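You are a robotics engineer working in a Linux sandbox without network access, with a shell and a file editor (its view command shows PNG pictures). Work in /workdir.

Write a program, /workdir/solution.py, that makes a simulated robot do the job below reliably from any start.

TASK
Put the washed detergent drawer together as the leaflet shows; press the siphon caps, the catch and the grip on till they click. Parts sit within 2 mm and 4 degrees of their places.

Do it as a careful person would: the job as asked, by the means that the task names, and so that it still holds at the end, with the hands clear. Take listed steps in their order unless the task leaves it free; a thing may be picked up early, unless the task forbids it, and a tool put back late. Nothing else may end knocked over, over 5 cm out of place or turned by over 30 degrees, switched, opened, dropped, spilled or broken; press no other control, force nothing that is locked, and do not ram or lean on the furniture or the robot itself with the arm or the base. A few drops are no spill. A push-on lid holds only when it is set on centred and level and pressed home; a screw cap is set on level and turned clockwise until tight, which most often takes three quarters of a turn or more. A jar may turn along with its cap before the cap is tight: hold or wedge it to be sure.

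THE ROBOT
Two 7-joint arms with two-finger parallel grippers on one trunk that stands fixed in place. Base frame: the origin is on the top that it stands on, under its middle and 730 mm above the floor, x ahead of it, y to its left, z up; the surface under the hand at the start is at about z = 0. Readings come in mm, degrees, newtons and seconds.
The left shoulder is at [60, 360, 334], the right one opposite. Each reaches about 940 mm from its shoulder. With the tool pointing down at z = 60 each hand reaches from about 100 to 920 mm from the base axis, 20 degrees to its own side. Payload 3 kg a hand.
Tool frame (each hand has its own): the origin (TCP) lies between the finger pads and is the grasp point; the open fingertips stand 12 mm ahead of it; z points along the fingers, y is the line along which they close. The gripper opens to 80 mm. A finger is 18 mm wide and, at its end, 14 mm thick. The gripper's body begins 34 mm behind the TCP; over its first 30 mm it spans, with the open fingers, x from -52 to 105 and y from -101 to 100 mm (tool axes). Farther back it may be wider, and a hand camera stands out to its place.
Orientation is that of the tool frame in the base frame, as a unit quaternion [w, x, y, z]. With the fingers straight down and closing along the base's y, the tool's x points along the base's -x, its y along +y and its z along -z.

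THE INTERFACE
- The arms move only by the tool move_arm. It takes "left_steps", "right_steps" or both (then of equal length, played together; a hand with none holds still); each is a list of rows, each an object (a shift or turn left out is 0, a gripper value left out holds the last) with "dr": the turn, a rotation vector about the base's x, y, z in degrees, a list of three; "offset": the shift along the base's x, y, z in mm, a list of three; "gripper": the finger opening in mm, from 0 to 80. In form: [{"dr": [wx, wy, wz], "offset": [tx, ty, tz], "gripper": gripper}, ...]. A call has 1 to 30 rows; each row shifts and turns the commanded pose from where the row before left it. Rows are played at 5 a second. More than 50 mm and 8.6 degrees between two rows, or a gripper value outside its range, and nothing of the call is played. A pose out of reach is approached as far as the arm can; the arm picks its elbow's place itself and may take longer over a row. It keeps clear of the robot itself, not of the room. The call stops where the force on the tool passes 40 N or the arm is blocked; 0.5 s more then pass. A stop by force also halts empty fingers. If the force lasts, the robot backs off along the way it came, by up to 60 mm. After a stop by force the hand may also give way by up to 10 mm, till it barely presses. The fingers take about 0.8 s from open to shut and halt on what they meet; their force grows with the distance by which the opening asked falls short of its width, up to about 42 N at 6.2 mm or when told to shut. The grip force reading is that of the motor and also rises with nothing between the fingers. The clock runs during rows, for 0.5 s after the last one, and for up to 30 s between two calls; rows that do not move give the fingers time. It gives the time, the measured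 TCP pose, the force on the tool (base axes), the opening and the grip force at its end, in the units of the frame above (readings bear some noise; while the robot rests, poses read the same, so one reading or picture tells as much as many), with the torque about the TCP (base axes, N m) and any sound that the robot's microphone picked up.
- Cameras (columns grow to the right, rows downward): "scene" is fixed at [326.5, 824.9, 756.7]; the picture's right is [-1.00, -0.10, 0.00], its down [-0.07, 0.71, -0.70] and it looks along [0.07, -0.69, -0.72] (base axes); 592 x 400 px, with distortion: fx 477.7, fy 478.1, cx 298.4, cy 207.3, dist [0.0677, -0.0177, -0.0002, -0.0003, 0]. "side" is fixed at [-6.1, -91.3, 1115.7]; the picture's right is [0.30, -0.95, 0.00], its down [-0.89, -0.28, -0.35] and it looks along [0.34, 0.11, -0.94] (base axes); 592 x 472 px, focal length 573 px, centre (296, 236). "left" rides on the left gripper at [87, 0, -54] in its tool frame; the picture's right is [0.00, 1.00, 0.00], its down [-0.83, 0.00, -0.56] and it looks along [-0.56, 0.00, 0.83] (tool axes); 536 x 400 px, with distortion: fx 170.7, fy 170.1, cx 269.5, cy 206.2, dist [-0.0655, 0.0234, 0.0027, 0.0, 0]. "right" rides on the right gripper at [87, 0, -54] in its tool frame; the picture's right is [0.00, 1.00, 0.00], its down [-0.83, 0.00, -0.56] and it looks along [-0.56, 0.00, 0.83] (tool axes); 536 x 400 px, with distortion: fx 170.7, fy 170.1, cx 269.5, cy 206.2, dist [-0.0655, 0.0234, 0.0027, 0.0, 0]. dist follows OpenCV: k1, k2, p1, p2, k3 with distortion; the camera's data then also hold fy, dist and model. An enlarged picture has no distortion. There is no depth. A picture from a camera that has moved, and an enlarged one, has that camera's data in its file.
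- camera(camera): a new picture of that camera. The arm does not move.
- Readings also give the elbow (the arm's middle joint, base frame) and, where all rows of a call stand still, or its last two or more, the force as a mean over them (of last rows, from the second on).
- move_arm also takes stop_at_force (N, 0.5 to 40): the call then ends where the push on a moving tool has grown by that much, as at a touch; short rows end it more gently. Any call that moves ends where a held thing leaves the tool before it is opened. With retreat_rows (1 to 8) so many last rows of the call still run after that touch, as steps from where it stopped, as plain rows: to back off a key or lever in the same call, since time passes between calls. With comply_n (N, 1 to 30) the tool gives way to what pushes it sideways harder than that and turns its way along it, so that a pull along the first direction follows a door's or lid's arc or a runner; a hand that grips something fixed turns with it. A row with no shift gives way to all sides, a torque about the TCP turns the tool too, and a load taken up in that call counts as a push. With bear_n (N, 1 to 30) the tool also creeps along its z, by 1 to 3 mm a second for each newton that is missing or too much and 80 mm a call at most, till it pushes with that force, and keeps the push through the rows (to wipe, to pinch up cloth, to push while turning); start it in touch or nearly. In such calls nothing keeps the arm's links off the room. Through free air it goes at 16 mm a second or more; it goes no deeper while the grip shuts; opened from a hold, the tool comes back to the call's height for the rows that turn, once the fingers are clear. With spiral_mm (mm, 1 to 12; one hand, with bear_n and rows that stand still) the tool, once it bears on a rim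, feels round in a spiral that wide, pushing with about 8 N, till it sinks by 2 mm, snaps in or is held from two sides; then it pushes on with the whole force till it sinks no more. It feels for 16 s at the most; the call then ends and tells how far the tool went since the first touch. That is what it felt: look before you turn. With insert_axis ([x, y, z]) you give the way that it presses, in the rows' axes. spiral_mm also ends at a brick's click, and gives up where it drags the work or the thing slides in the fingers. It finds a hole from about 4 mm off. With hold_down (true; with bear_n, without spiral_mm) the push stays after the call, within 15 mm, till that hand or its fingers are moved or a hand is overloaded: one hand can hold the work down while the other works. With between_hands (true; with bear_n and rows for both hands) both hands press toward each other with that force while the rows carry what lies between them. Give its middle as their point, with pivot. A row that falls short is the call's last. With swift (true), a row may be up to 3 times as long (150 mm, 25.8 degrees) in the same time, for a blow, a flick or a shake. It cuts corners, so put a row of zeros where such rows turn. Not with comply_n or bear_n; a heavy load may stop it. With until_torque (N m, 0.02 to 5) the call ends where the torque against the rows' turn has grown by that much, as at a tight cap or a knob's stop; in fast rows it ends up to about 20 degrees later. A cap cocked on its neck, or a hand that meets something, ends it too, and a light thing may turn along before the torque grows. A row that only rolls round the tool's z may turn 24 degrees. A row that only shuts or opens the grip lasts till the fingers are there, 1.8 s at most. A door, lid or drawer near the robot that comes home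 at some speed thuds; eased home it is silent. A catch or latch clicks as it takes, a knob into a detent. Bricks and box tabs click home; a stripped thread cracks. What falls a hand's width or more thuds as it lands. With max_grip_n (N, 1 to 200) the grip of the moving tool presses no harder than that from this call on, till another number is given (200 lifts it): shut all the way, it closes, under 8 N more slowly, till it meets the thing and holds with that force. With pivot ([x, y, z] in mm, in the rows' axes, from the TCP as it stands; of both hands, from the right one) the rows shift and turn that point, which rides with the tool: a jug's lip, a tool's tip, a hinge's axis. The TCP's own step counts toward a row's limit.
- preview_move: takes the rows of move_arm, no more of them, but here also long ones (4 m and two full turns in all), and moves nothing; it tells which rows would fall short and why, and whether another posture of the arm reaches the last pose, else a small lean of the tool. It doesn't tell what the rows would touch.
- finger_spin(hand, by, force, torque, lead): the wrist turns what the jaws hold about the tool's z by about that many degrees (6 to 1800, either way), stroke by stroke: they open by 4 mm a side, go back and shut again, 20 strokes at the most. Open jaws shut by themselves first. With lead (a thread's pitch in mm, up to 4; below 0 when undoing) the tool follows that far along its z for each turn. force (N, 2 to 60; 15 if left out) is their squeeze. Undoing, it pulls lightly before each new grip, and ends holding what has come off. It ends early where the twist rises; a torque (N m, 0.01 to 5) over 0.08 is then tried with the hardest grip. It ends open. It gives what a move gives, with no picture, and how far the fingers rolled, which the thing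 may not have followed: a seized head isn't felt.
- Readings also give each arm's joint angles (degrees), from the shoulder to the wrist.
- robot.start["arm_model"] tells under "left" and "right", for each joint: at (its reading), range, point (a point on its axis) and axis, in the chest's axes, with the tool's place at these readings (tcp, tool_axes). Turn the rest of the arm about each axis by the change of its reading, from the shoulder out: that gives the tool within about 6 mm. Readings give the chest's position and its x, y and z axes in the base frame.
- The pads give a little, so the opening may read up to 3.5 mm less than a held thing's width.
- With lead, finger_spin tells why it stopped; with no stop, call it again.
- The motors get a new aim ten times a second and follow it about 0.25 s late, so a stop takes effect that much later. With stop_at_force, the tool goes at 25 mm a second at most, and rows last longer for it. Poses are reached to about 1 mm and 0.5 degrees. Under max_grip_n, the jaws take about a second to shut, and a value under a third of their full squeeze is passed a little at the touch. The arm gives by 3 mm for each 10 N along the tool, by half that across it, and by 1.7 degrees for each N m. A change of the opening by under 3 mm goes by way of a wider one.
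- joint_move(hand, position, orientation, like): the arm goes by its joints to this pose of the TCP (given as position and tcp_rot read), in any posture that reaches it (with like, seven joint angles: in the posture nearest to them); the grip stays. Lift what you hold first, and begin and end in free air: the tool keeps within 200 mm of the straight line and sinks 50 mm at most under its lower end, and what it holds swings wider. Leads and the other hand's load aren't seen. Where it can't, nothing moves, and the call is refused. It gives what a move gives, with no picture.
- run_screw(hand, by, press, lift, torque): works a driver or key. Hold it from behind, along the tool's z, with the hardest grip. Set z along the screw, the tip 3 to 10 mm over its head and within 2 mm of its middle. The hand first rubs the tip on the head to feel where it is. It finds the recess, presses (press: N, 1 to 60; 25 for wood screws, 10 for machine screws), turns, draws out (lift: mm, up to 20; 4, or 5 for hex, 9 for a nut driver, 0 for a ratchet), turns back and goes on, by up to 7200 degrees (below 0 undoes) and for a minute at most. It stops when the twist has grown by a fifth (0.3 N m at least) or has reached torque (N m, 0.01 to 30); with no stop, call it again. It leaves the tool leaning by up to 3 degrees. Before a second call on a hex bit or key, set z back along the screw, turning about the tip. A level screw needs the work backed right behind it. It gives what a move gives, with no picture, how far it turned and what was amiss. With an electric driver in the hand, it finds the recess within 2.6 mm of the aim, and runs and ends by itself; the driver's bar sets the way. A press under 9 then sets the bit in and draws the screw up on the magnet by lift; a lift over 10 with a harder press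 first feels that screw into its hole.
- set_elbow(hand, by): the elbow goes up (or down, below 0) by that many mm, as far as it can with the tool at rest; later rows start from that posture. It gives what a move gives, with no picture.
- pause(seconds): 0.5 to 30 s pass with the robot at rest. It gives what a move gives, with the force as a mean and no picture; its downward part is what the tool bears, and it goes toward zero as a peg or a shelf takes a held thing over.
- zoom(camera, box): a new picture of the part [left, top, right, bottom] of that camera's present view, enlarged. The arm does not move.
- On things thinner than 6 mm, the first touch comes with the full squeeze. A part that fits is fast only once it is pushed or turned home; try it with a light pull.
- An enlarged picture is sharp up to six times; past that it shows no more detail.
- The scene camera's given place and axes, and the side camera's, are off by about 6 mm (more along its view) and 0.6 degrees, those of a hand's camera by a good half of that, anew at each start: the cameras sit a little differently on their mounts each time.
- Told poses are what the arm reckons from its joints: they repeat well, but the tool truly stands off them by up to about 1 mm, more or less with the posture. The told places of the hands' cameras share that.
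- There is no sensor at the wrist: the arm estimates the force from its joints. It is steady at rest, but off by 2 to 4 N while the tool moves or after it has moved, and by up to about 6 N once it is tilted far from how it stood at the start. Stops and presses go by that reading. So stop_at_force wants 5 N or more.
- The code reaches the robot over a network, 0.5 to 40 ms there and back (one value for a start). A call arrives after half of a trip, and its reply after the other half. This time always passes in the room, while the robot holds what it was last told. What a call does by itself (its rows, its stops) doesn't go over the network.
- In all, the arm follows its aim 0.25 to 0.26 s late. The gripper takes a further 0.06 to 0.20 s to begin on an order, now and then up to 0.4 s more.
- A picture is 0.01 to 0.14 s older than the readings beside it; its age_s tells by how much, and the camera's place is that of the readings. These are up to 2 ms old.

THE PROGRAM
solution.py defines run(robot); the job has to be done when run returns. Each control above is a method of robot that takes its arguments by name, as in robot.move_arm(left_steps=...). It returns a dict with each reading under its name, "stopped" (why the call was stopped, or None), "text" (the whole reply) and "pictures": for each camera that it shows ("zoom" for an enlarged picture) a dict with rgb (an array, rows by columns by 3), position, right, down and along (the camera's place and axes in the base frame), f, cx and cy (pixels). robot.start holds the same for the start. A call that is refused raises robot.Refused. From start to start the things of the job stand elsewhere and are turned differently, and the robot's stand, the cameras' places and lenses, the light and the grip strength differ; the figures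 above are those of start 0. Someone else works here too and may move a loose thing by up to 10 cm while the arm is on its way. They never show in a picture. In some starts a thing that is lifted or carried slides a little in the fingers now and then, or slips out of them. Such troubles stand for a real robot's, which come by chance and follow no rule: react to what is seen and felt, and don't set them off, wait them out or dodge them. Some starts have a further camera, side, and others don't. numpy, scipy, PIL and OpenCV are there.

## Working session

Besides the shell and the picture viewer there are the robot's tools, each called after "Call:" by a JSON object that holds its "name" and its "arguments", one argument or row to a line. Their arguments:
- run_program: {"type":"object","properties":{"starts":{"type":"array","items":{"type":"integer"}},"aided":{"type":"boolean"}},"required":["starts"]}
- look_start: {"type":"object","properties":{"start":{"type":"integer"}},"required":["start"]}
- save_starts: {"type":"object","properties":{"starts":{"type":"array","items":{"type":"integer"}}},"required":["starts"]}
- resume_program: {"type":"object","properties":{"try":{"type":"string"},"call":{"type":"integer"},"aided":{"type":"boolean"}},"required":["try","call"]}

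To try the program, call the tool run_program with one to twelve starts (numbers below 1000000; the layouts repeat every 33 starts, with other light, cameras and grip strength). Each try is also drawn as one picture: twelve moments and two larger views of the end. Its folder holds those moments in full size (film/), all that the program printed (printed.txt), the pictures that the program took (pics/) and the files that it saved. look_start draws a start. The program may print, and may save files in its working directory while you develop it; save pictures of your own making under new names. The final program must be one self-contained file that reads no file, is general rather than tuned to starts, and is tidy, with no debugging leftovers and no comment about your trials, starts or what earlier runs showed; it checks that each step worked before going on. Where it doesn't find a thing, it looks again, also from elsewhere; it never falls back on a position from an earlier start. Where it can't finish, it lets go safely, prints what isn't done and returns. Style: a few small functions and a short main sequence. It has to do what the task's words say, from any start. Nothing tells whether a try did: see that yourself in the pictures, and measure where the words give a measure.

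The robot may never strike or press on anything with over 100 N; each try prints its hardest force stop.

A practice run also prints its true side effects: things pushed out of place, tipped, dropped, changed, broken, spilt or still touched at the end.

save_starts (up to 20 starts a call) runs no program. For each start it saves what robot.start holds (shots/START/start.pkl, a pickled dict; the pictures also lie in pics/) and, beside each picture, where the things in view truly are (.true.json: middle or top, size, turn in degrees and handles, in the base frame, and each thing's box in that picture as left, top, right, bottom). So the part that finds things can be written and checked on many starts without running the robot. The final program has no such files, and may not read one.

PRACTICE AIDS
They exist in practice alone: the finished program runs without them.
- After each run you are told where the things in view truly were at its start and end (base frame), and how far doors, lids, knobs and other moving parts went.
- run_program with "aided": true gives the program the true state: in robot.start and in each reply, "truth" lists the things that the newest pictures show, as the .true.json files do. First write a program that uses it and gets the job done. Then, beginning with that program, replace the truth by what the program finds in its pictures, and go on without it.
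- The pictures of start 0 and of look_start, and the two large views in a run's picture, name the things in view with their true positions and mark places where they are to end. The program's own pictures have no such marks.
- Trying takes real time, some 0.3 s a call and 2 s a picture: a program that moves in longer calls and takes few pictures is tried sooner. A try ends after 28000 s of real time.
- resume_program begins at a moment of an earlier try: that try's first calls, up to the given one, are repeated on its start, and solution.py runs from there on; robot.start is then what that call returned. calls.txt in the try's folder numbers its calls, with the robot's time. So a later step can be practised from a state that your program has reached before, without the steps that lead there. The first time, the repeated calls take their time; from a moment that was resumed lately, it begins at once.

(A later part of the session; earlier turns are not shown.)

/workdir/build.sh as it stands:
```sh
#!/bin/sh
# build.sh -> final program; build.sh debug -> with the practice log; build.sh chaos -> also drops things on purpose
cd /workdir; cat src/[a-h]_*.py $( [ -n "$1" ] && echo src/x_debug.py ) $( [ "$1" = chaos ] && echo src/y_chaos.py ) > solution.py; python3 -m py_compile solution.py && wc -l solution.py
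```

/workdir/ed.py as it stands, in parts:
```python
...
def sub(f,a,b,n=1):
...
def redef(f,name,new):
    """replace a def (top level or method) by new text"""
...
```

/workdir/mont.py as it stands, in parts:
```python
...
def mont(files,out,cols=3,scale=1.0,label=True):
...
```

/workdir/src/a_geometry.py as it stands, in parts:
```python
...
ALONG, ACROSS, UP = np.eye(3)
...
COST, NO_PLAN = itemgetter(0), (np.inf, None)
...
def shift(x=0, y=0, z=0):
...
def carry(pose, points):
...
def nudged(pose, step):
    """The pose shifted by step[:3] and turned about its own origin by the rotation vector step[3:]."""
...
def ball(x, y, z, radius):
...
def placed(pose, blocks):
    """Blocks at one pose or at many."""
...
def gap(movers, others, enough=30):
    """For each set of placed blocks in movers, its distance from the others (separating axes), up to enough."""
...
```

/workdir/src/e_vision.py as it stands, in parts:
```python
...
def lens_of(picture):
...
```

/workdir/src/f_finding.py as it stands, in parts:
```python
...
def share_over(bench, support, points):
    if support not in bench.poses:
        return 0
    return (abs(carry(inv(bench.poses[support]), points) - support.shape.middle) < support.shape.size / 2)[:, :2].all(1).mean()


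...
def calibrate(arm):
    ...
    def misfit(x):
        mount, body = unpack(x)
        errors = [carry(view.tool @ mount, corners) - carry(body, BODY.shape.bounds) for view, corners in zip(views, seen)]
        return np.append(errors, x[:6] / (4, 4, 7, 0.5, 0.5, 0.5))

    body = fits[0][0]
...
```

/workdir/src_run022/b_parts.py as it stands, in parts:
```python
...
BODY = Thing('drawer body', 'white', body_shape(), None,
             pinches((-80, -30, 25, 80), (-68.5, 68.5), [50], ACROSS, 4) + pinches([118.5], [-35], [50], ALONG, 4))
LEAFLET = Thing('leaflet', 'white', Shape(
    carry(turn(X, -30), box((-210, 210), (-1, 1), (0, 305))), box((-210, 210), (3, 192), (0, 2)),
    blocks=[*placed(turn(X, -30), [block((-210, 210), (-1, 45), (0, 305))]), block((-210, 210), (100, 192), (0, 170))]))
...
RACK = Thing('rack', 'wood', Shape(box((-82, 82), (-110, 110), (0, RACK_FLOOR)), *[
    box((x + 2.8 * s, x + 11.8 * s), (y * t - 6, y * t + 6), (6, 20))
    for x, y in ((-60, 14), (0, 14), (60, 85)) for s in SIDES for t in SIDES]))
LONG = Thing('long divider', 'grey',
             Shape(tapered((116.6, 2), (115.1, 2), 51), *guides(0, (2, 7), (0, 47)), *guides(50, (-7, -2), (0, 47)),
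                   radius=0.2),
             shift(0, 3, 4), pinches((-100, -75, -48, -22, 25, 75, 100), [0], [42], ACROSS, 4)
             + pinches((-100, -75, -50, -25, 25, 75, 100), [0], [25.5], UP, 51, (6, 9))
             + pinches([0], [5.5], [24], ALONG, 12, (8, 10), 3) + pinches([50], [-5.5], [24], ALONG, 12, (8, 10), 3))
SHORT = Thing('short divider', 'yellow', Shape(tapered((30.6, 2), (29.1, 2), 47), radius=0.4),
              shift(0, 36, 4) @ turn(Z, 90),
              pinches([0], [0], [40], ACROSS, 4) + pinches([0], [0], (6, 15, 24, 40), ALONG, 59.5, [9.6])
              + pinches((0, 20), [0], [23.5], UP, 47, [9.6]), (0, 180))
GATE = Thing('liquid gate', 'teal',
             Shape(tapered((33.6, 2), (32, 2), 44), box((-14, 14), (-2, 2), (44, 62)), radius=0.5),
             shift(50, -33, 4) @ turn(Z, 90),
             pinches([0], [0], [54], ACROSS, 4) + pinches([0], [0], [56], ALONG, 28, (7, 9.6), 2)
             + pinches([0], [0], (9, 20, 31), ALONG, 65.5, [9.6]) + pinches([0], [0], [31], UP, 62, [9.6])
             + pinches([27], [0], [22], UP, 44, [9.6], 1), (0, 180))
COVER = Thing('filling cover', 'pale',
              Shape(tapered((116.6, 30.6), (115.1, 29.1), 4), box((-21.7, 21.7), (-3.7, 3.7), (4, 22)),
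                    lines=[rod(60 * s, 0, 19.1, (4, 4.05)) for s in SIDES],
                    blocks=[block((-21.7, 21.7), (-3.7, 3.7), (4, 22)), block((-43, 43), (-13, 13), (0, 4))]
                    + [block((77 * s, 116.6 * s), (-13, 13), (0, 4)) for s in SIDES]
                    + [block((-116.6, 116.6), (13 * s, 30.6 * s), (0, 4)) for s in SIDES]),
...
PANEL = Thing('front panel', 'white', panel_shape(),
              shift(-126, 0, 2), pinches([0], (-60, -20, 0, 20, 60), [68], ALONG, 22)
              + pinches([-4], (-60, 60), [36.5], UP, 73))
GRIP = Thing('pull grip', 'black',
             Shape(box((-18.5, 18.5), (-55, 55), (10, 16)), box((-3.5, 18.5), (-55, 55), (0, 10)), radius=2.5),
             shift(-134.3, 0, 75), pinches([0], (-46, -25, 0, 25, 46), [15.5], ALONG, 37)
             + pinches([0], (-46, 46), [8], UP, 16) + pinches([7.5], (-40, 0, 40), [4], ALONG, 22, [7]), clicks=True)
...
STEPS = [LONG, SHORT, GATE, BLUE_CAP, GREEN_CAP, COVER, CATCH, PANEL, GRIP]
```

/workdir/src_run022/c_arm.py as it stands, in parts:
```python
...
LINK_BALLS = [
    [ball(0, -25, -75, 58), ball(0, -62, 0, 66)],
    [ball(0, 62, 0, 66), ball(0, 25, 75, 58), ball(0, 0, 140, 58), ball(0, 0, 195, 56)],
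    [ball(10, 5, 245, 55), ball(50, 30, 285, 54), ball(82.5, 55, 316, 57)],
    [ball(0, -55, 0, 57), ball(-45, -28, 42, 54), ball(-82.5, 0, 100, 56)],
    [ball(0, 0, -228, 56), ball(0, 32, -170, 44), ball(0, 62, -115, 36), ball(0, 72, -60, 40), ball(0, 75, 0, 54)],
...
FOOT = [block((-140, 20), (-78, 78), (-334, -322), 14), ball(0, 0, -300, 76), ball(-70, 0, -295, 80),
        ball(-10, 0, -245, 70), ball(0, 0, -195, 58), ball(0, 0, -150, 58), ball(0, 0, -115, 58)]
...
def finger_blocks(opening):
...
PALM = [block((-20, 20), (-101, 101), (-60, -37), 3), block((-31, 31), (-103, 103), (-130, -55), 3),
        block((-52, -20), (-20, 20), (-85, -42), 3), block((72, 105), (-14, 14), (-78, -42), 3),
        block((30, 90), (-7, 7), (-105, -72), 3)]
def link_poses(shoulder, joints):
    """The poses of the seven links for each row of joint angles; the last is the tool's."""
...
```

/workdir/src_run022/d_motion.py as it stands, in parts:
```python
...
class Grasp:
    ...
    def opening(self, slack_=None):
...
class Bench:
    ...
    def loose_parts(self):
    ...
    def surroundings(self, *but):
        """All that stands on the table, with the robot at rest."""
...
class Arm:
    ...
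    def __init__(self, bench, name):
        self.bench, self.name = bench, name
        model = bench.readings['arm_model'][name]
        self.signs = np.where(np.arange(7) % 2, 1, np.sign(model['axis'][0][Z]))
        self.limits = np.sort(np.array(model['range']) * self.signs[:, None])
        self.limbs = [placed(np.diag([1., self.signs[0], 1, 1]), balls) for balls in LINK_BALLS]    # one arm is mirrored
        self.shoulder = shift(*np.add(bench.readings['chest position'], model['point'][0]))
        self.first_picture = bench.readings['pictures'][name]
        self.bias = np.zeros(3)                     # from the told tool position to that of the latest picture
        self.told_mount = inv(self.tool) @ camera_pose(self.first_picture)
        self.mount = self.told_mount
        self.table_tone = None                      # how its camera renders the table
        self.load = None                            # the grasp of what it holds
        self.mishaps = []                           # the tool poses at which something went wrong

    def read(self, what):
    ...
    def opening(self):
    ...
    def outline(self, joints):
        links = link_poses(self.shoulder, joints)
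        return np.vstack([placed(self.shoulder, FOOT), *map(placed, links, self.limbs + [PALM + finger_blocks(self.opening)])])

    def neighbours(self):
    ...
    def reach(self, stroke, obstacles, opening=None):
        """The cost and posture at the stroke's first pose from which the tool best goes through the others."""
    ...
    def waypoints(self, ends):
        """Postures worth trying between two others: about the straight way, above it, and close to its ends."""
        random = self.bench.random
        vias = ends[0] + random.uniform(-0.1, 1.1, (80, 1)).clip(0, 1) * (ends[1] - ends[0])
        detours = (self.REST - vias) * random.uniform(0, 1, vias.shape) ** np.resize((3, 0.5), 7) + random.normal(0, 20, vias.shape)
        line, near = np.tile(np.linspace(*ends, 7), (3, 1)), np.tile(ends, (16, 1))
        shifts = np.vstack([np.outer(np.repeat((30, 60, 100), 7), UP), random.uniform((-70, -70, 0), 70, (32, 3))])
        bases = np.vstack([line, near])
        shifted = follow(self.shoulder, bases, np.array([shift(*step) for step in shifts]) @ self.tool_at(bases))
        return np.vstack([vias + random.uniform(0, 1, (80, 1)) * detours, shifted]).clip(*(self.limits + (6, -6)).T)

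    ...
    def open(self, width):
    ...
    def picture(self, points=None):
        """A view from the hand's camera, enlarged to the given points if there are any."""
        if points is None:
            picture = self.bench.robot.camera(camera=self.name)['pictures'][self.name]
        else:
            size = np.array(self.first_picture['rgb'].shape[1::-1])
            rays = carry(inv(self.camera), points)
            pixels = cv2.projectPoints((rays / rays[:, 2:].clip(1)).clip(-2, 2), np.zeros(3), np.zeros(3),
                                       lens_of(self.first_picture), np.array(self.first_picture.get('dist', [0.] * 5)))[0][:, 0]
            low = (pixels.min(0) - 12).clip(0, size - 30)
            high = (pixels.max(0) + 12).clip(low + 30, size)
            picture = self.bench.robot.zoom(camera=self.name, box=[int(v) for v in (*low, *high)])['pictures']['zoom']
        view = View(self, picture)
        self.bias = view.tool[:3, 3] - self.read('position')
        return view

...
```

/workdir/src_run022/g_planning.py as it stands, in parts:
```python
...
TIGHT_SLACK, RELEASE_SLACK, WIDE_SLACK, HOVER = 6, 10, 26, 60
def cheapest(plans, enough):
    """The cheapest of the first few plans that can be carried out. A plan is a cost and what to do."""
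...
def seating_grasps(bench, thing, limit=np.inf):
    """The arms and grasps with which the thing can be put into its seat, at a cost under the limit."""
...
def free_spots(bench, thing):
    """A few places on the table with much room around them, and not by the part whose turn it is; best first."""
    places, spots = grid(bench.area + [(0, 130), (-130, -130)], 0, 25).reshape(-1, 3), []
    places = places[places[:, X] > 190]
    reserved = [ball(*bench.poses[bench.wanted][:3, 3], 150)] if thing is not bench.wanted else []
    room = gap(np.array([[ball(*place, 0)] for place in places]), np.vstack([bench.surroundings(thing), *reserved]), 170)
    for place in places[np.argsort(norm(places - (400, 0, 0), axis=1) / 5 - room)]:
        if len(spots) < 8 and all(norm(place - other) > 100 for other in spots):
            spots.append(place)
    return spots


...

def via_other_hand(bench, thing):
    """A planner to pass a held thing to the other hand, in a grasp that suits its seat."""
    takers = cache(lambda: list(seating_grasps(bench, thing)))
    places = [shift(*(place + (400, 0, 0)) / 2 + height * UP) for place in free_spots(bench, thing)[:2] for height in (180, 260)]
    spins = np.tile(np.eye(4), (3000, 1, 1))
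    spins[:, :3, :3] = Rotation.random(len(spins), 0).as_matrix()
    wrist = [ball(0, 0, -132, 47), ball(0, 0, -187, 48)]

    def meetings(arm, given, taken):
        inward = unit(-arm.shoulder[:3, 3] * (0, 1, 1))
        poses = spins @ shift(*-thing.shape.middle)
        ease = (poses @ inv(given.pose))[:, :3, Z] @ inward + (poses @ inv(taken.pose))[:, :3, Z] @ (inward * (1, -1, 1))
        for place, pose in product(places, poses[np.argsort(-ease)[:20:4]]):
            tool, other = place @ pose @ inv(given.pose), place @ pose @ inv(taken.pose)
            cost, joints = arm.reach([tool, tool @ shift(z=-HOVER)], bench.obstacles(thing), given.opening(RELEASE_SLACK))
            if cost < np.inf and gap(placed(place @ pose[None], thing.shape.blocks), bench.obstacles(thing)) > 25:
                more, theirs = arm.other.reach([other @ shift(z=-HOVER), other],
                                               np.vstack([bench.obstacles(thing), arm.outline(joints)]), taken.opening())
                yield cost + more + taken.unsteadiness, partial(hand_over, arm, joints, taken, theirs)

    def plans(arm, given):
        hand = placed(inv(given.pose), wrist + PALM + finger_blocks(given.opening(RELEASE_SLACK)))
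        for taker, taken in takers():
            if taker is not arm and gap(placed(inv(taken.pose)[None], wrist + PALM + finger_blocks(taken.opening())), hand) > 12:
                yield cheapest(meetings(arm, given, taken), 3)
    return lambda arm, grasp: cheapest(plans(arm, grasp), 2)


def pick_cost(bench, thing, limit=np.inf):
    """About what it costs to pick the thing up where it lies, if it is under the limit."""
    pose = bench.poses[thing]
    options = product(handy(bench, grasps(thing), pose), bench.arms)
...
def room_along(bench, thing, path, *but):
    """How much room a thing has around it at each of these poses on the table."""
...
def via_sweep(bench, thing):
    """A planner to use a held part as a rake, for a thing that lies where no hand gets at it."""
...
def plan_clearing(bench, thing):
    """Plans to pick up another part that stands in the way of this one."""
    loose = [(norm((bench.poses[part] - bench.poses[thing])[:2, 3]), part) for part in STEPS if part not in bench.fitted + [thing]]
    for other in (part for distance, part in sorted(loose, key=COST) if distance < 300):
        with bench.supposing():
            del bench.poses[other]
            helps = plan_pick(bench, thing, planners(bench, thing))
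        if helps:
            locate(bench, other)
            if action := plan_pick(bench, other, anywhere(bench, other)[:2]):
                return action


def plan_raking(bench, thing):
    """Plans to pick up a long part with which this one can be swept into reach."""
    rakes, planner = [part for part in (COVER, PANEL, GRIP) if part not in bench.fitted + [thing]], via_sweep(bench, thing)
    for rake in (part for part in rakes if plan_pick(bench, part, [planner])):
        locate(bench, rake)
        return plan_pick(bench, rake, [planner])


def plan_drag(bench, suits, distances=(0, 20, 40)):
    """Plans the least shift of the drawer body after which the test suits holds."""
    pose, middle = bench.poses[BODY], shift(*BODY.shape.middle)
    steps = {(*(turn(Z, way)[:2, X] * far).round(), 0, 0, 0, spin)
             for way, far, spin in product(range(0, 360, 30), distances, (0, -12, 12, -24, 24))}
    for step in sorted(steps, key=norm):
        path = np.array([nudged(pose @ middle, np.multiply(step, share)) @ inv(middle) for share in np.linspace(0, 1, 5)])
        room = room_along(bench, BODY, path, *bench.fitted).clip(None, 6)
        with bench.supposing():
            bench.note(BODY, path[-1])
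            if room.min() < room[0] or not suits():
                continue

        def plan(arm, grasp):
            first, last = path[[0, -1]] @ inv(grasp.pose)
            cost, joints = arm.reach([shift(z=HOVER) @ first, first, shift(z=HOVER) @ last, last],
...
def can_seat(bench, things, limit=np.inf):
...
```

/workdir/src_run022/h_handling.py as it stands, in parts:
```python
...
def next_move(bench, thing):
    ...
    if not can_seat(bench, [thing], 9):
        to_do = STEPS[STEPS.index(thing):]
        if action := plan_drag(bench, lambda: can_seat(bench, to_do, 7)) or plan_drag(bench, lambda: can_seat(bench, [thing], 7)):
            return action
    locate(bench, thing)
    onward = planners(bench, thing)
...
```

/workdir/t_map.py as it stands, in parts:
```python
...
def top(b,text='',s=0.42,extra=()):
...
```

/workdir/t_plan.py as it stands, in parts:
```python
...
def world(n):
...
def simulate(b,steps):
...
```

View /workdir/pics/m.png

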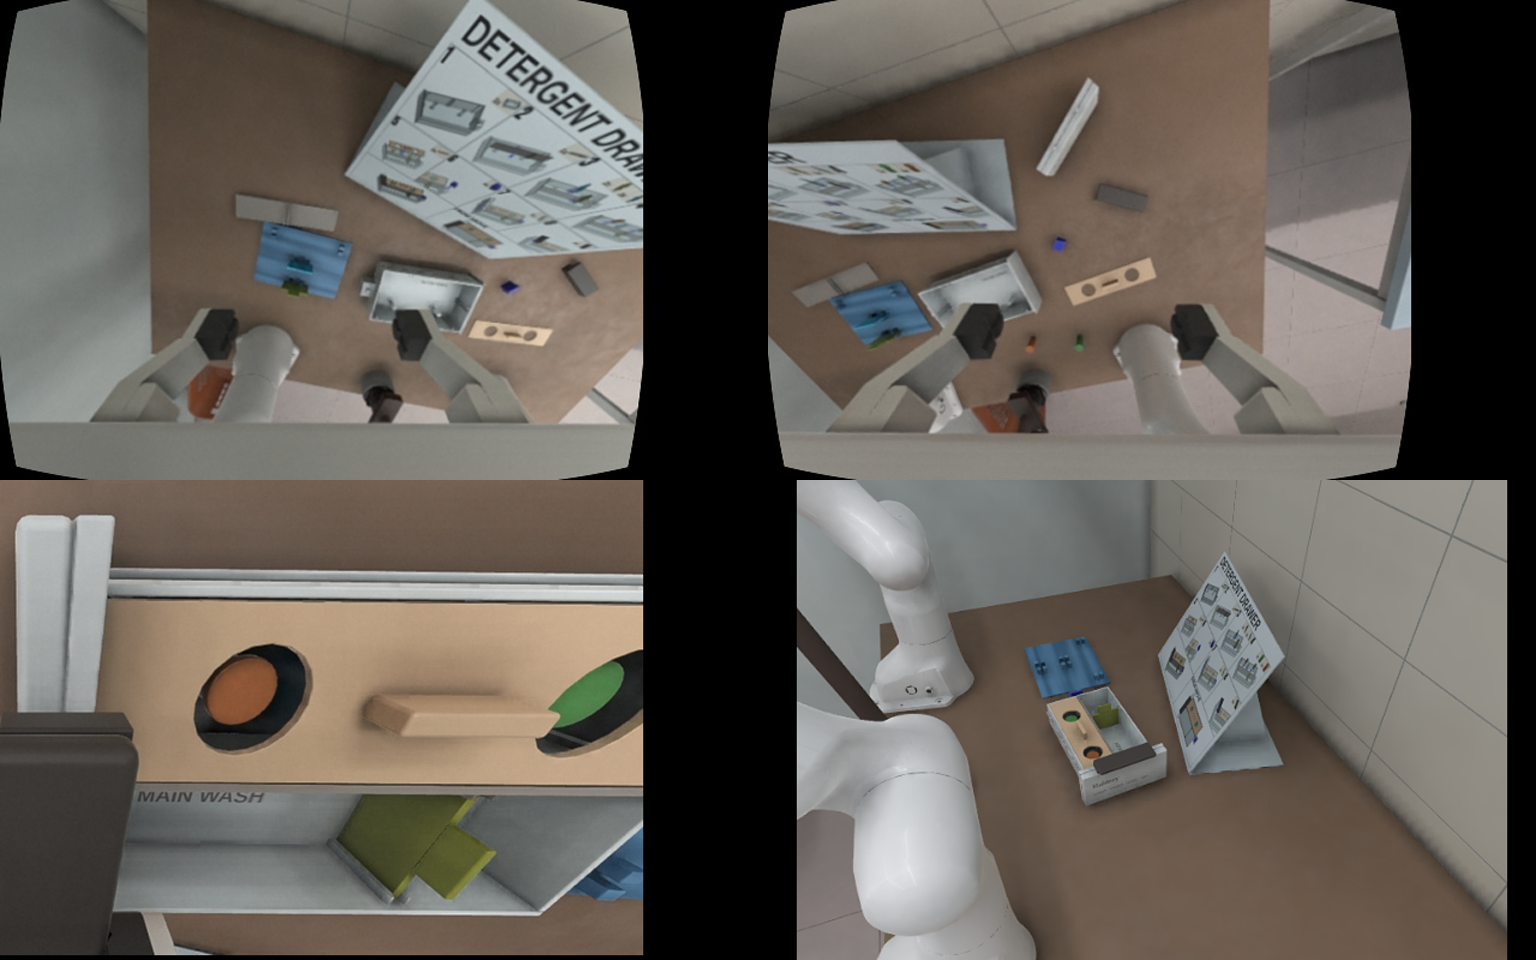

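```bash
cd /workdir && cat t_plan.py && python3 - <<'EOF'
from t_plan import *
rows=[]
for n in range(33):
    b,T=world(n); r=b.poses[RACK][:2,3]
    g={th:room_along(b,th,b.poses[th][None])[0] for th in [BODY]+STEPS[3:] if th in T}
    B=b.poses[BODY]
    print(n,r.round(),'body',(B[:2,3]-r).round(),round(np.degrees(np.arctan2(B[1,0],B[0,0]))),'leaf',(b.poses[LEAFLET][:2,3]-r).round(),'room',[round(v) for v in g.values()])
    rows+=[b.poses[th][:2,3]-r for th in STEPS[3:] if th in T]
print(np.percentile(rows,[0,5,25,50,75,95,100],axis=0).T.round())
EOF
```

```text
from ds import *
import ds,tr
def world(n):
    r=R(); r.start=tr.start(n); b=Bench(r); T=true_poses(tr.truth(n))
    if RACK not in T: T[RACK]=shift(348,525)
    for th in T:
        if th not in (LONG,SHORT,GATE): T[th]=th.shape.lowered(T[th])
    b.rough=set(T)-{BODY,RACK}; b.poses=dict(T); b.area=T[RACK][:2,3]+[(-408,-1015),(432,365)]
    for a in b.arms: setj(a,a.REST)
    return b,T
def setj(a,j):
    t=link_poses(a.shoulder,j)[-1]; a.bench.readings.update({a.name+'_joint angles':j*a.signs,a.name+'_position':t[:3,3],a.name+'_tcp_rot':np.roll(Rotation.from_matrix(t[:3,:3]).as_quat(),1)})
OUT=[]
def rk(a,t): r=a.folding(t); return '*%.0f'%r if r>1 else ''
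def go(a,j):
    if not a.other.load: setj(a.other,a.REST)
    try: a.route(j)
    except Failed: OUT.append('NOROUTE')
    setj(a,j)
def pick(a,j,g):
    go(a,j); p=a.bench.poses.pop(g.thing); a.load=replace(g); a.bench.readings[a.name+'_grip_width']=g.width; OUT.append('%s%.0f'%(a.name[0],180-tilt_of(p@inv(g.pose)))+rk(a,p@inv(g.pose)))
def drop(a,p): a.bench.poses[a.load.thing]=p; a.load=None; a.bench.readings[a.name+'_grip_width']=80
def insert(a,j,seat): go(a,j); OUT[-1]+=rk(a,a.bench.poses[BODY]@seat@inv(a.load.pose)).replace('*','#'); a.bench.fitted.append(a.load.thing); drop(a,a.bench.poses[BODY]@seat)
def set_down(a,j,p): go(a,j); q=a.load.thing.shape.laid(p); OUT.append("down(%s %.0f,%.0f t%.0f>%.0f)"%(a.load.thing.name[-5:],*p[:2,3],tilt_of(p),tilt_of(q))); drop(a,q)
def hand_over(a,j,g,k): go(a,j); go(a.other,k); a.other.load=replace(g); OUT.append('over(%.0f,%.0f)'%(inv(a.load.pose)[0,3],inv(g.pose)[0,3])); a.load=None
def drag_body(a,j,g,d): go(a,j); p=a.bench.poses[BODY]; OUT.append('drag%s'%step_between(p,d@p)[[0,1,5]].round()); a.bench.note(BODY,d@p)
def sweep(a,j,s,m,t): go(a,j); a.load.tries+=1; OUT.append('sweep%s'%m[:2,3].round()); a.bench.poses[t]=m@a.bench.poses[t]
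for f in (sweep,pick,insert,set_down,hand_over,drag_body): setattr(ds,f.__name__,f)
ds.locate=lambda b,t:b.rough.discard(t)
def simulate(b,steps):
    line=''
    for th in steps:
        OUT.clear()
        if th in b.poses:
            for k in range(10):
                if th in b.fitted: break
                try: ds.next_move(b,th)()
                except Failed as e: OUT.append('NONE'); break
        if th not in b.fitted: OUT.append('!'); b.poses[th]=b.poses[BODY]@th.seat; b.fitted.append(th); b.arms[0].load=b.arms[1].load=None
        line+=' | '+(th.name.split()[-1][:3]+' ' if len(OUT)>1 else '')+' '.join(OUT)
    return line
if __name__=='__main__':
  for n in map(int,sys.argv[1:]):
    b,T=world(n); t=time.time(); print(n,simulate(b,STEPS),'%.0fs'%(time.time()-t),flush=True)
0 [348. 425.] body [  35. -349.] -89 leaf [ 159. -324.] room [16, 30, 30, 30, 30, 20, 29]
1 [348. 425.] body [ -39. -275.] -179 leaf [ 190. -336.] room [30, 30, 26, 30, 27, 30, 30]
2 [348. 225.] body [-183. -156.] -100 leaf [ 187. -237.] room [2, 30, 30, 30, 30, 30, 30]
3 [348. 275.] body [   9. -303.] -89 leaf [ 142. -238.] room [30, 30, 30, 30, 30, 30, 30]
4 [298. 425.] body [ -74. -276.] -68 leaf [ 150. -254.] room [22, 30, 30, 30, 30, 30, 5]
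5 [348. 425.] body [ -70. -383.] -174 leaf [ 147. -221.] room [30, 30, 30, 30, 30, 30, 30]
6 [348. 375.] body [  18. -296.] -95 leaf [ 212. -320.] room [30, 30, 30, 30, 30, 24, 30]
7 [348. 375.] body [-111. -270.] 59 leaf [ 177. -168.] room [20, 30, 30, 30, 30, 30, 30]
8 [348. 425.] body [  40. -356.] -76 leaf [ 217. -337.] room [30, 30, 30, 13, 30, 30, 12]
9 [348. 325.] body [ -70. -351.] -5 leaf [ 181. -230.] room [30, 30, 30, 30, 30, 30, 30]
10 [348. 325.] body [   7. -384.] 97 leaf [ 204. -297.] room [30, 30, 27, 26, 30, 30, 30]
11 [298. 325.] body [  42. -343.] -88 leaf [ 187. -221.] room [30, 26, 27, 25, 25, 30, 30]
12 [348. 325.] body [ -76. -309.] -22 leaf [ 164. -269.] room [30, 30, 30, 30, 30, 30, 30]
13 [348. 325.] body [  -6. -313.] 95 leaf [ 181. -249.] room [30, 30, 30, 30, 30, 30, 30]
14 [348. 325.] body [  38. -319.] -82 leaf [ 196. -214.] room [30, 30, 30, 30, 30, 30, 30]
15 [348. 425.] body [ -72. -289.] 85 leaf [ 195. -280.] room [26, 30, 30, 30, 30, 30, 30]
16 [348. 325.] body [-109. -218.] -172 leaf [ 138. -263.] room [14, 30, 30, 30, 30, 30, 30]
17 [348. 275.] body [ -47. -250.] 3 leaf [ 211. -273.] room [30, 30, 30, 30, 19, 30, 30]
18 [348. 425.] body [  60. -285.] -96 leaf [ 204. -372.] room [25, 30, 30, 28, 29, 30, 30]
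19 [348. 225.] body [-195. -165.] 94 leaf [ 136. -393.] room [12, 30, 30, 30, 30, 30, 30]
20 [348. 325.] body [-114. -239.] 18 leaf [ 186. -336.] room [25, 30, 30, 30, 30, 30, 30]
21 [348. 425.] body [-190. -303.] -97 leaf [ 135. -184.] room [2, 30, 30, 30, 30, 30, 22]
22 [348. 225.] body [-104. -259.] 61 leaf [ 208. -339.] room [6, 30, 30, 30, 30, 30, 30]
23 [348. 425.] body [-126. -271.] -179 leaf [ 197. -193.] room [30, 30, 30, 23, 30, 30, 30]
24 [348. 125.] body [  43. -345.] -94 leaf [ 194. -299.] room [30, 30, 30, 30, 30, 30, 30]
25 [348. 325.] body [-135. -382.] -19 leaf [ 169. -354.] room [21, 30, 30, 14, 30, 15, 25]
26 [348. 525.] body [ -63. -341.] 179 leaf [ 221. -297.] room [20, 30, 30, 17, 16, 30, 30]
27 [348. 275.] body [ -19. -255.] -170 leaf [ 192. -376.] room [30, 30, 30, 30, 22, 30, 22]
28 [348. 375.] body [ -86. -307.] 157 leaf [ 196. -345.] room [30, 30, 24, 20, 29, 30, 20]
29 [348. 225.] body [ -12. -280.] -89 leaf [ 177. -311.] room [22, 30, 30, 27, 30, 30, 30]
30 [348. 525.] body [ -37. -262.] 166 leaf [ 169. -184.] room [30, 30, 30, 30, 30, 30, 30]
31 [348. 325.] body [  -4. -260.] -87 leaf [ 171. -199.] room [22, 12, 13, 29, 30, 30, 30]
32 [348. 325.] body [  22. -292.] -97 leaf [ 151. -192.] room [29, 25, 26, 30, 20, 20, 30]
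[[-230. -195. -128.  -24.   98.  242.  335.]
 [-836. -765. -662. -580. -490. -330. -239.]]
```

```bash
cd /workdir && cat > t_synth.py <<'EOF'
"""offline plans on synthetic layouts: t_synth.py first last"""
from t_plan import *
W=[world(n) for n in range(33)]
def rel(n,th): b,T=W[n]; return shift(*-T[RACK][:2,3])@T[th] if th in T else None
def synth(seed):
    r=np.random.default_rng(seed)
    while True:
        b,T=world(int(r.integers(33))); o=shift(*T[RACK][:2,3]); b.poses={RACK:T[RACK]}
        for th,d,a,room in [(SHORT,0,0,-99),(GATE,0,0,-99),(LEAFLET,15,3,10),(LONG,0,0,-3),(BODY,30,25,2)]+[(t,30,180,12) for t in STEPS[3:]]:
            for k in range(200):
                p=rel(int(r.integers(33)),th)
                if p is None: continue
                p=nudged(o@p,[*r.normal(0,d,2),0,0,0,r.normal(0,a)])
                if room_along(b,th,p[None])[0]>room and (th not in STEPS or (p[X,3]-o[X,3]>-232 and p[Y,3]-o[Y,3]>-840)): b.poses[th]=p; break
            else: break
        else:
            b.rough=set(b.poses)-{BODY,RACK}; return b
if __name__=='__main__':
    for seed in range(int(sys.argv[1]),int(sys.argv[2])+1):
        b=synth(seed); t=time.time(); print(seed,simulate(b,STEPS),'%.0fs'%(time.time()-t),flush=True)
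EOF
(timeout 3000 python3 t_synth.py 0 49 > o1.txt 2>&1 & timeout 3000 python3 t_synth.py 50 99 > o2.txt 2>&1; wait; cat o1.txt o2.txt | wc -l;  cat o1.txt o2.txt | grep -E '!|NOROUTE|Error|sweep')
```

```text
Still running in the background as job /tmp/bash_jobs.1000/966748e048ed (pid 11963).
```

```bash
cd /workdir; cat o1.txt o2.txt | wc -l;  cat o1.txt o2.txt | grep -E '!|NOROUTE|Error|sweep'; awk 'length>120{print FILENAME": "FNR": "length}' src/[a-h]_*.py
```

```text
0
src/d_motion.py: 119: 121
src/d_motion.py: 170: 127
src/d_motion.py: 221: 132
src/d_motion.py: 338: 128
src/f_finding.py: 32: 127
src/f_finding.py: 149: 123
src/g_planning.py: 81: 121
src/g_planning.py: 133: 129
src/g_planning.py: 141: 121
src/g_planning.py: 144: 122
src/g_planning.py: 147: 121
src/g_planning.py: 153: 129
src/g_planning.py: 227: 131
src/g_planning.py: 240: 123
src/g_planning.py: 252: 122
src/h_handling.py: 226: 130
```

```bash
cd /workdir && kill -- -$(cat /tmp/bash_jobs.1000/966748e048ed/pid); pkill -f t_synth.py; sed -i 's/(LEAFLET,15,3,10)/(LEAFLET,5,2,-99)/' t_synth.py; timeout 100 python3 - <<'EOF'
from t_synth import *
from t_map import top
t=time.time(); B=[synth(s) for s in range(6)]; print(time.time()-t)
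mont([top(b,str(i),.4) for i,b in enumerate(B)],'pics/m.png',3)
EOF
```

```text
(no output)
```

View /workdir/pics/m.png

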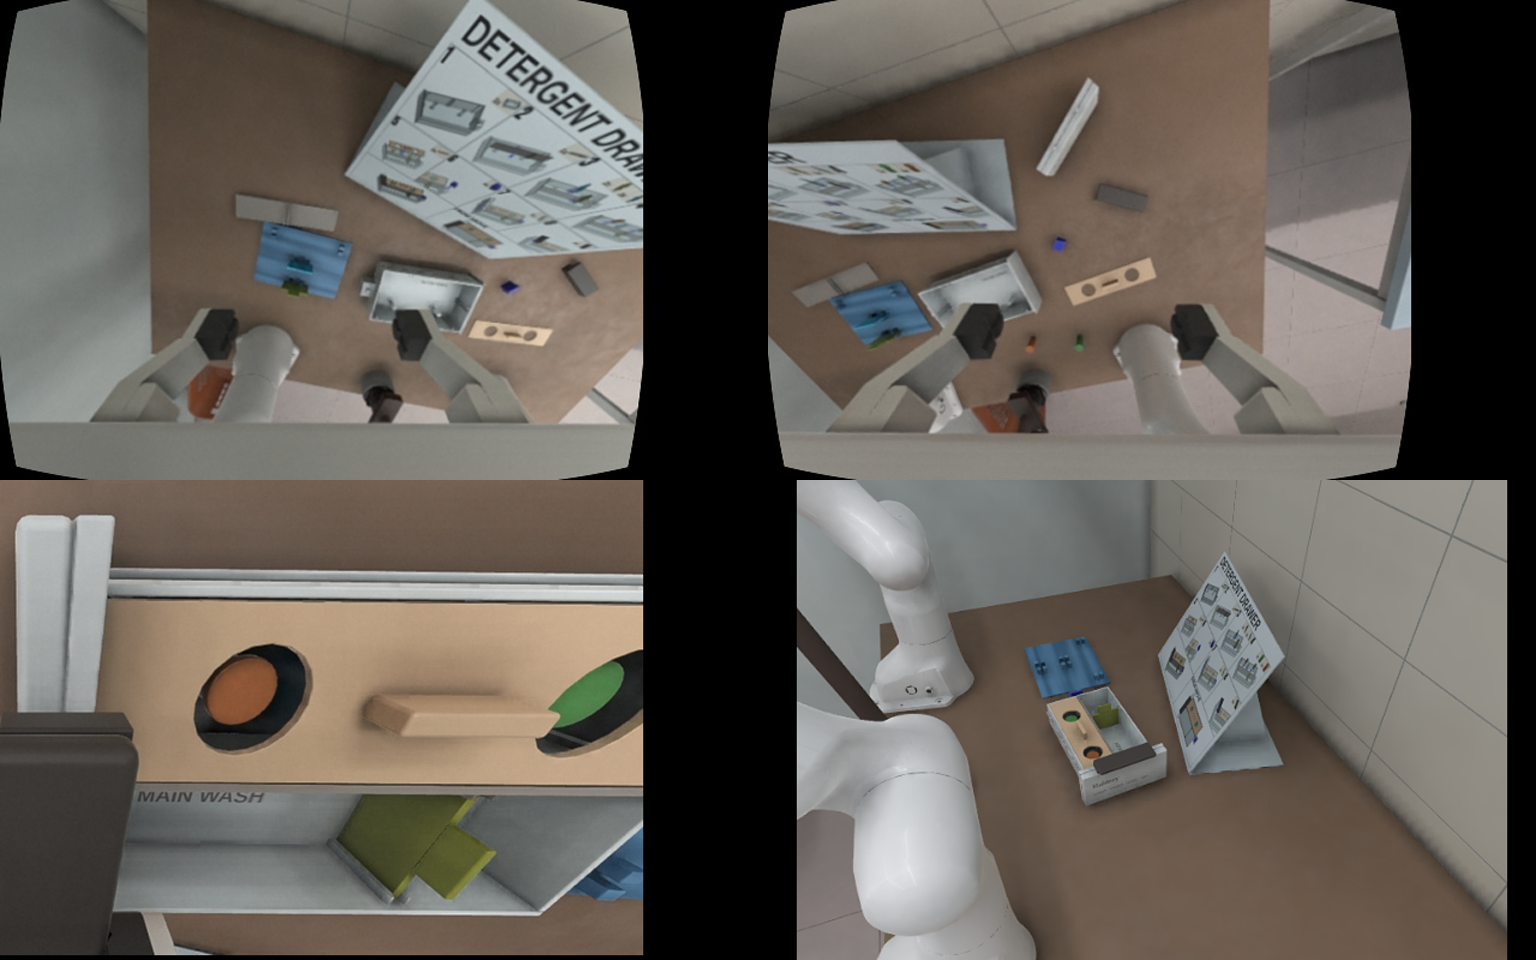

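```bash
cd /workdir && sed -i 's/(LEAFLET,15,3,10)/(LEAFLET,5,2,-99)/' t_synth.py; timeout 100 python3 - <<'EOF'
from t_synth import *
from t_map import top
t=time.time(); B=[synth(s) for s in range(6)]; print(time.time()-t)
mont([top(b,str(i),.4) for i,b in enumerate(B)],'pics/m.png',3)
EOF
echo rc $?; ps aux | grep -c "t_synt[h]"
```

```text
rc 124
0
```

```bash
cd /workdir && sed -i "s/            else: break/            else: print('no room',th.name,file=sys.stderr); break/" t_synth.py; timeout 40 python3 -c "
from t_synth import *
print('loaded',flush=True); synth(0)" 2>&1 | sort | uniq -c
```

```text
      1 loaded
    146 no room leaflet
```

```bash
cd /workdir && sed -i "s/(LEAFLET,5,2,-99)/(LEAFLET,5,2,-999)/" t_synth.py; grep -n LEAFLET t_synth.py | cut -c1-160; timeout 60 python3 -c "
from t_synth import *
b,T=W[0]; print(room_along(b,LEAFLET,T[LEAFLET][None]), rel(0,LEAFLET))
print('loaded',flush=True); synth(0)" 2>&1 | sort | uniq -c
```

```text
9:        for th,d,a,room in [(SHORT,0,0,-99),(GATE,0,0,-99),(LEAFLET,5,2,-999),(LONG,0,0,-3),(BODY,30,25,2)]+[(t,30,180,12) for t in STEPS[3:]]:
      1  [   0.      0.      0.      1.  ]]
      1  [   0.      0.      1.      0.5 ]
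      1  [  -0.99   -0.1     0.   -324.01]
      1 [30.] [[  -0.1     0.99    0.    158.96]
      1 loaded
```

```bash
cd /workdir && (timeout 3000 python3 t_synth.py 0 49 > o1.txt 2>&1 & timeout 3000 python3 t_synth.py 50 99 > o2.txt 2>&1; wait; cat o1.txt o2.txt | wc -l;  cat o1.txt o2.txt | grep -E '!|NOROUTE|Error|sweep')
```

```text
Still running in the background as job /tmp/bash_jobs.1000/15bf8761de66 (pid 12289).
```

```bash
cd /workdir && cat > edit11.py <<'EOF'
from ed import *
sub('d','''        self.limbs = [placed(np.diag([1., self.signs[0], 1, 1]), balls) for balls in LINK_BALLS]    # one arm is mirrored
''','''        mirror = np.diag([1., self.signs[0], 1, 1])     # one arm is the mirror image of the other
        self.limbs = [placed(mirror, balls) for balls in LINK_BALLS]
''')
sub('d','''        links = link_poses(self.shoulder, joints)
        return np.vstack([placed(self.shoulder, FOOT), *map(placed, links, self.limbs + [PALM + finger_blocks(self.opening)])])
''','''        links, parts = link_poses(self.shoulder, joints), self.limbs + [PALM + finger_blocks(self.opening)]
        return np.vstack([placed(self.shoulder, FOOT), *map(placed, links, parts)])
''')
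sub('d','''        detours = (self.REST - vias) * random.uniform(0, 1, vias.shape) ** np.resize((3, 0.5), 7) + random.normal(0, 20, vias.shape)
''','''        detours = ((self.REST - vias) * random.uniform(0, 1, vias.shape) ** np.resize((3, 0.5), 7)
                   + random.normal(0, 20, vias.shape))
''')
sub('d','''            rays = carry(inv(self.camera), points)
            pixels = cv2.projectPoints((rays / rays[:, 2:].clip(1)).clip(-2, 2), np.zeros(3), np.zeros(3),
                                       lens_of(self.first_picture), np.array(self.first_picture.get('dist', [0.] * 5)))[0][:, 0]
''','''            rays, distortion = carry(inv(self.camera), points), np.array(self.first_picture.get('dist', [0.] * 5))
            pixels = cv2.projectPoints((rays / rays[:, 2:].clip(1)).clip(-2, 2), np.zeros(3), np.zeros(3),
                                       lens_of(self.first_picture), distortion)[0][:, 0]
''')
sub('f','''    return (abs(carry(inv(bench.poses[support]), points) - support.shape.middle) < support.shape.size / 2)[:, :2].all(1).mean()
''','''    offsets = carry(inv(bench.poses[support]), points) - support.shape.middle
    return (abs(offsets) < support.shape.size / 2)[:, :2].all(1).mean()
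''')
sub('f','''        errors = [carry(view.tool @ mount, corners) - carry(body, BODY.shape.bounds) for view, corners in zip(views, seen)]
''','''        errors = [carry(view.tool @ mount, corners) - carry(body, BODY.shape.bounds)
                  for view, corners in zip(views, seen)]
''')
sub('g','''    room = gap(np.array([[ball(*place, 0)] for place in places]), np.vstack([bench.surroundings(thing), *reserved]), 170)
''','''    taken = np.vstack([bench.surroundings(thing), *reserved])
    room = gap(np.array([[ball(*place, 0)] for place in places]), taken, 170)
''')
redef('g','via_other_hand','''
def via_other_hand(bench, thing):
    """A planner to pass a held thing to the other hand, in a grasp that suits its seat."""
    takers = cache(lambda: list(seating_grasps(bench, thing)))
    places = [shift(*(place + (400, 0, 0)) / 2 + height * UP)
              for place in free_spots(bench, thing)[:2] for height in (180, 260)]
    spins = np.tile(np.eye(4), (3000, 1, 1))
    spins[:, :3, :3] = Rotation.random(len(spins), 0).as_matrix()
    poses = spins @ shift(*-thing.shape.middle)

    def hand(grasp, slack_=None):
        wrist = [ball(0, 0, -132, 47), ball(0, 0, -187, 48)]
        return placed(inv(grasp.pose)[None], wrist + PALM + finger_blocks(grasp.opening(slack_)))

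    def meetings(arm, given, taken):
        obstacles = bench.obstacles(thing)
        outward = (poses @ (inv(given.pose) - inv(taken.pose)))[:, Y, Z] * arm.shoulder[Y, 3]
        for place, pose in product(places, poses[np.argsort(outward)[:20:4]]):
            tool, other = place @ pose @ inv(given.pose), place @ pose @ inv(taken.pose)
            cost, joints = arm.reach([tool, tool @ shift(z=-HOVER)], obstacles, given.opening(RELEASE_SLACK))
            if cost < np.inf and gap(placed(place @ pose[None], thing.shape.blocks), obstacles) > 25:
                more, theirs = arm.other.reach([other @ shift(z=-HOVER), other],
                                               np.vstack([obstacles, arm.outline(joints)]), taken.opening())
                yield cost + more + taken.unsteadiness, partial(hand_over, arm, joints, taken, theirs)

    def plans(arm, given):
        for taker, taken in takers():
            if taker is not arm and gap(hand(taken), hand(given, RELEASE_SLACK)) > 12:
                yield cheapest(meetings(arm, given, taken), 3)
    return lambda arm, grasp: cheapest(plans(arm, grasp), 2)
''')
sub('g','''    loose = [(norm((bench.poses[part] - bench.poses[thing])[:2, 3]), part) for part in STEPS if part not in bench.fitted + [thing]]
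    for other in (part for distance, part in sorted(loose, key=COST) if distance < 300):
''','''    loose = [(norm((bench.poses[part] - bench.poses[thing])[:2, 3]), part) for part in bench.loose_parts()]
    for other in (part for distance, part in sorted(loose, key=COST) if distance < 300 and part is not thing):
''')
sub('g','''    rakes, planner = [part for part in (COVER, PANEL, GRIP) if part not in bench.fitted + [thing]], via_sweep(bench, thing)
''','''    rakes = [part for part in (COVER, PANEL, GRIP) if part not in bench.fitted + [thing]]
    planner = via_sweep(bench, thing)
''')
sub('g','''        path = np.array([nudged(pose @ middle, np.multiply(step, share)) @ inv(middle) for share in np.linspace(0, 1, 5)])
''','''        path = np.array([nudged(pose @ middle, part) @ inv(middle) for part in np.linspace(0, step, 5)])
''')
sub('h','''        to_do = STEPS[STEPS.index(thing):]
        if action := plan_drag(bench, lambda: can_seat(bench, to_do, 7)) or plan_drag(bench, lambda: can_seat(bench, [thing], 7)):
            return action
''','''        for parts in (STEPS[STEPS.index(thing):], [thing]):
            if action := plan_drag(bench, partial(can_seat, bench, parts, 7)):
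                return action
''')
EOF
python3 edit11.py; ./build.sh debug; awk 'length>120{print FILENAME": "FNR": "length}' src/[a-h]_*.py
python3 - <<'EOF'
import ast,re,glob,collections
s=''.join(open(f).read() for f in sorted(glob.glob('src/[a-h]_*.py'))); t=ast.parse(s)
words=collections.Counter(re.findall(r'\w+',s))
for n in ast.walk(t):
    if isinstance(n,(ast.FunctionDef,ast.ClassDef)) and words[n.name]<2: print('unused def',n.name)
    if isinstance(n,ast.alias) and words[n.asname or n.name]<2: print('unused import',n.name)
    if isinstance(n,ast.Name) and isinstance(n.ctx,ast.Store) and words[n.id]<2: print('unused name',n.id)
    if isinstance(n,ast.Attribute) and isinstance(n.ctx,ast.Store) and words[n.attr]<2: print('unused attr',n.attr)
    if isinstance(n,ast.FunctionDef):
        st={x.id for x in ast.walk(n) if isinstance(x,ast.Name) and isinstance(x.ctx,ast.Store)}|{a.arg for a in n.args.args}; ld={x.id for x in ast.walk(n) if isinstance(x,ast.Name) and isinstance(x.ctx,ast.Load)}
        if st-ld-{'_','self'}: print(n.name,st-ld-{'_','self'})
        if n.end_lineno-n.lineno>25: print('long',n.name,n.end_lineno-n.lineno)
EOF
cat o1.txt o2.txt | wc -l;  cat o1.txt o2.txt | grep -E '!|NOROUTE|Error|sweep'
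```

```text
1867 solution.py
long fit 28
long calibrate 26
long via_other_hand 28
unused def run
9
4  | l0 | r15 | r15 | l0 | cap r60 down(n cap 590,-310 t0>0) r0 | l0 | cat l0 sweep[-60.   0.] down(panel 590,465 t0>0) l15 down(catch 365,-235 t0>0) r0 | l0 | l0 85s
```

```bash
cd /workdir && sleep 420; cat o1.txt o2.txt | cut -c1-220; top -bn1 | head -12 | tail -6
```

```text
0  | div l0 over(75,-22) | r0 | r0 | r0 | l0 | r30 | r0 | r0 | r0 71s
1  | l0 | r15 | r15 | r0 | r0 | l15 | cat l0 down(catch 390,-35 t0>0) r0 | r0 | r0 47s
2  | r0 | r0 | r0 | l30 | l0 | l0 | l0 | r0 | l15 43s
3  | l45 | l45 | l30 | r0 | r0 | cov l0 over(-95,97) | r0 | r0 | r0 63s
4  | l0 | r15 | r15 | l0 | cap r60 down(n cap 590,-310 t0>0) r0 | l0 | cat l0 sweep[-60.   0.] down(panel 590,465 t0>0) l15 down(catch 365,-235 t0>0) r0 | l0 | l0 85s
5  | l0 | l0 | r0 | r15 | l15 | l0 | cat r0 down(panel 390,15 t0>0) r15#3 | r0 | l0 52s
6  | r0 | r0 | r0 | cap r60 down(n cap 415,-460 t0>0) r0 | r15 | l15 | l0 | r0 | gri r45 down( grip 365,-185 t0>0) r0 88s
50  | l0 | r0 | r0 | l0 | l0 | r30 | r0 | r0 | r0 58s
51  | l0 | r0 | r0 | l0 | cap drag[ 17.   7. -12.] l0 | r15 | r0 | r0 | r45 93s
52  | r0 | r0 | r0 | l15 | l0 | r0 | r15*2 | l0 | gri NONE ! 740s
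  PID USER      PR  NI    VIRT    RES    SHR S  %CPU  %MEM     TIME+ COMMAND
12295 agent     20   0  565880 251152  55200 R  95.5   6.2  15:04.59 python3.13
12294 agent     20   0  551540 236356  55040 R  57.3   5.8  15:04.64 python3.13
  439 root      20   0   22800  16316   5612 S   9.6   0.4  10:46.58 python3.13
    1 root      10 -10   67732  14604  10072 S   0.0   0.4   5:37.72 process_a+
    2 root      20   0       0      0      0 S   0.0   0.0   0:00.02 kthreadd
```

```bash
cd /workdir && timeout 200 python3 - <<'EOF'
from t_synth import *
from t_map import top
B={s:synth(s) for s in (52,7,53)}
mont([top(b,str(i),.4) for i,b in B.items()],'pics/m.png',3)
for s,b in B.items(): print(s,{t.name[-5:]:p[:2,3].round().tolist() for t,p in b.poses.items()})
print(sorted((round(norm(T[th][:2,3]-(60,-360))),n,th.name[-5:]) for n,(b,T) in enumerate(W) for th in STEPS[3:] if th in T)[:14])
print(sorted((round(norm(T[th][:2,3])),n,th.name[-5:]) for n,(b,T) in enumerate(W) for th in STEPS[3:] if th in T)[:8])
EOF
tail -n 2 o1.txt o2.txt | cut -c1-200
```

```text
52 {'rack': [348.0, 325.0], 'vider': [463.0, 234.0], ' gate': [288.0, 325.0], 'aflet': [546.0, -44.0], ' body': [255.0, 5.0], 'n cap': [184.0, -214.0], 'cover': [358.0, -469.0], 'catch': [295.0, -422.0], 'panel': [472.0, -295.0], ' grip': [134.0, -259.0]}
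7 {'rack': [348.0, 325.0], 'vider': [263.0, 165.0], ' gate': [288.0, 325.0], 'aflet': [527.0, 92.0], ' body': [299.0, -66.0], 'n cap': [126.0, -230.0], 'cover': [348.0, -250.0], 'catch': [204.0, -194.0], 'panel': [602.0, -271.0], ' grip': [162.0, -324.0]}
53 {'rack': [348.0, 125.0], 'vider': [225.0, 59.0], ' gate': [288.0, 125.0], 'aflet': [497.0, -111.0], ' body': [242.0, -204.0], 'n cap': [193.0, -466.0], 'cover': [365.0, -476.0], 'catch': [202.0, -545.0], 'panel': [607.0, -569.0], ' grip': [520.0, -443.0]}
[(110, 17, 'catch'), (128, 11, 'n cap'), (140, 20, 'catch'), (145, 28, 'n cap'), (149, 9, 'n cap'), (153, 4, ' grip'), (153, 21, ' grip'), (160, 12, 'n cap'), (165, 16, 'catch'), (168, 25, 'catch'), (174, 9, 'catch'), (183, 8, ' grip'), (186, 17, 'n cap'), (190, 13, 'n cap')]
[(138, 26, 'n cap'), (147, 23, 'n cap'), (154, 6, 'n cap'), (156, 26, 'panel'), (168, 13, 'n cap'), (169, 11, 'catch'), (189, 8, 'cover'), (189, 10, ' grip')]
==> o1.txt <==
5  | l0 | l0 | r0 | r15 | l15 | l0 | cat r0 down(panel 390,15 t0>0) r15#3 | r0 | l0 52s
6  | r0 | r0 | r0 | cap r60 down(n cap 415,-460 t0>0) r0 | r15 | l15 | l0 | r0 | gri r45 down( grip 365,-185 t0>0) r0 88s

==> o2.txt <==
51  | l0 | r0 | r0 | l0 | cap drag[ 17.   7. -12.] l0 | r15 | r0 | r0 | r45 93s
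52  | r0 | r0 | r0 | l15 | l0 | r0 | r15*2 | l0 | gri NONE ! 740s
```

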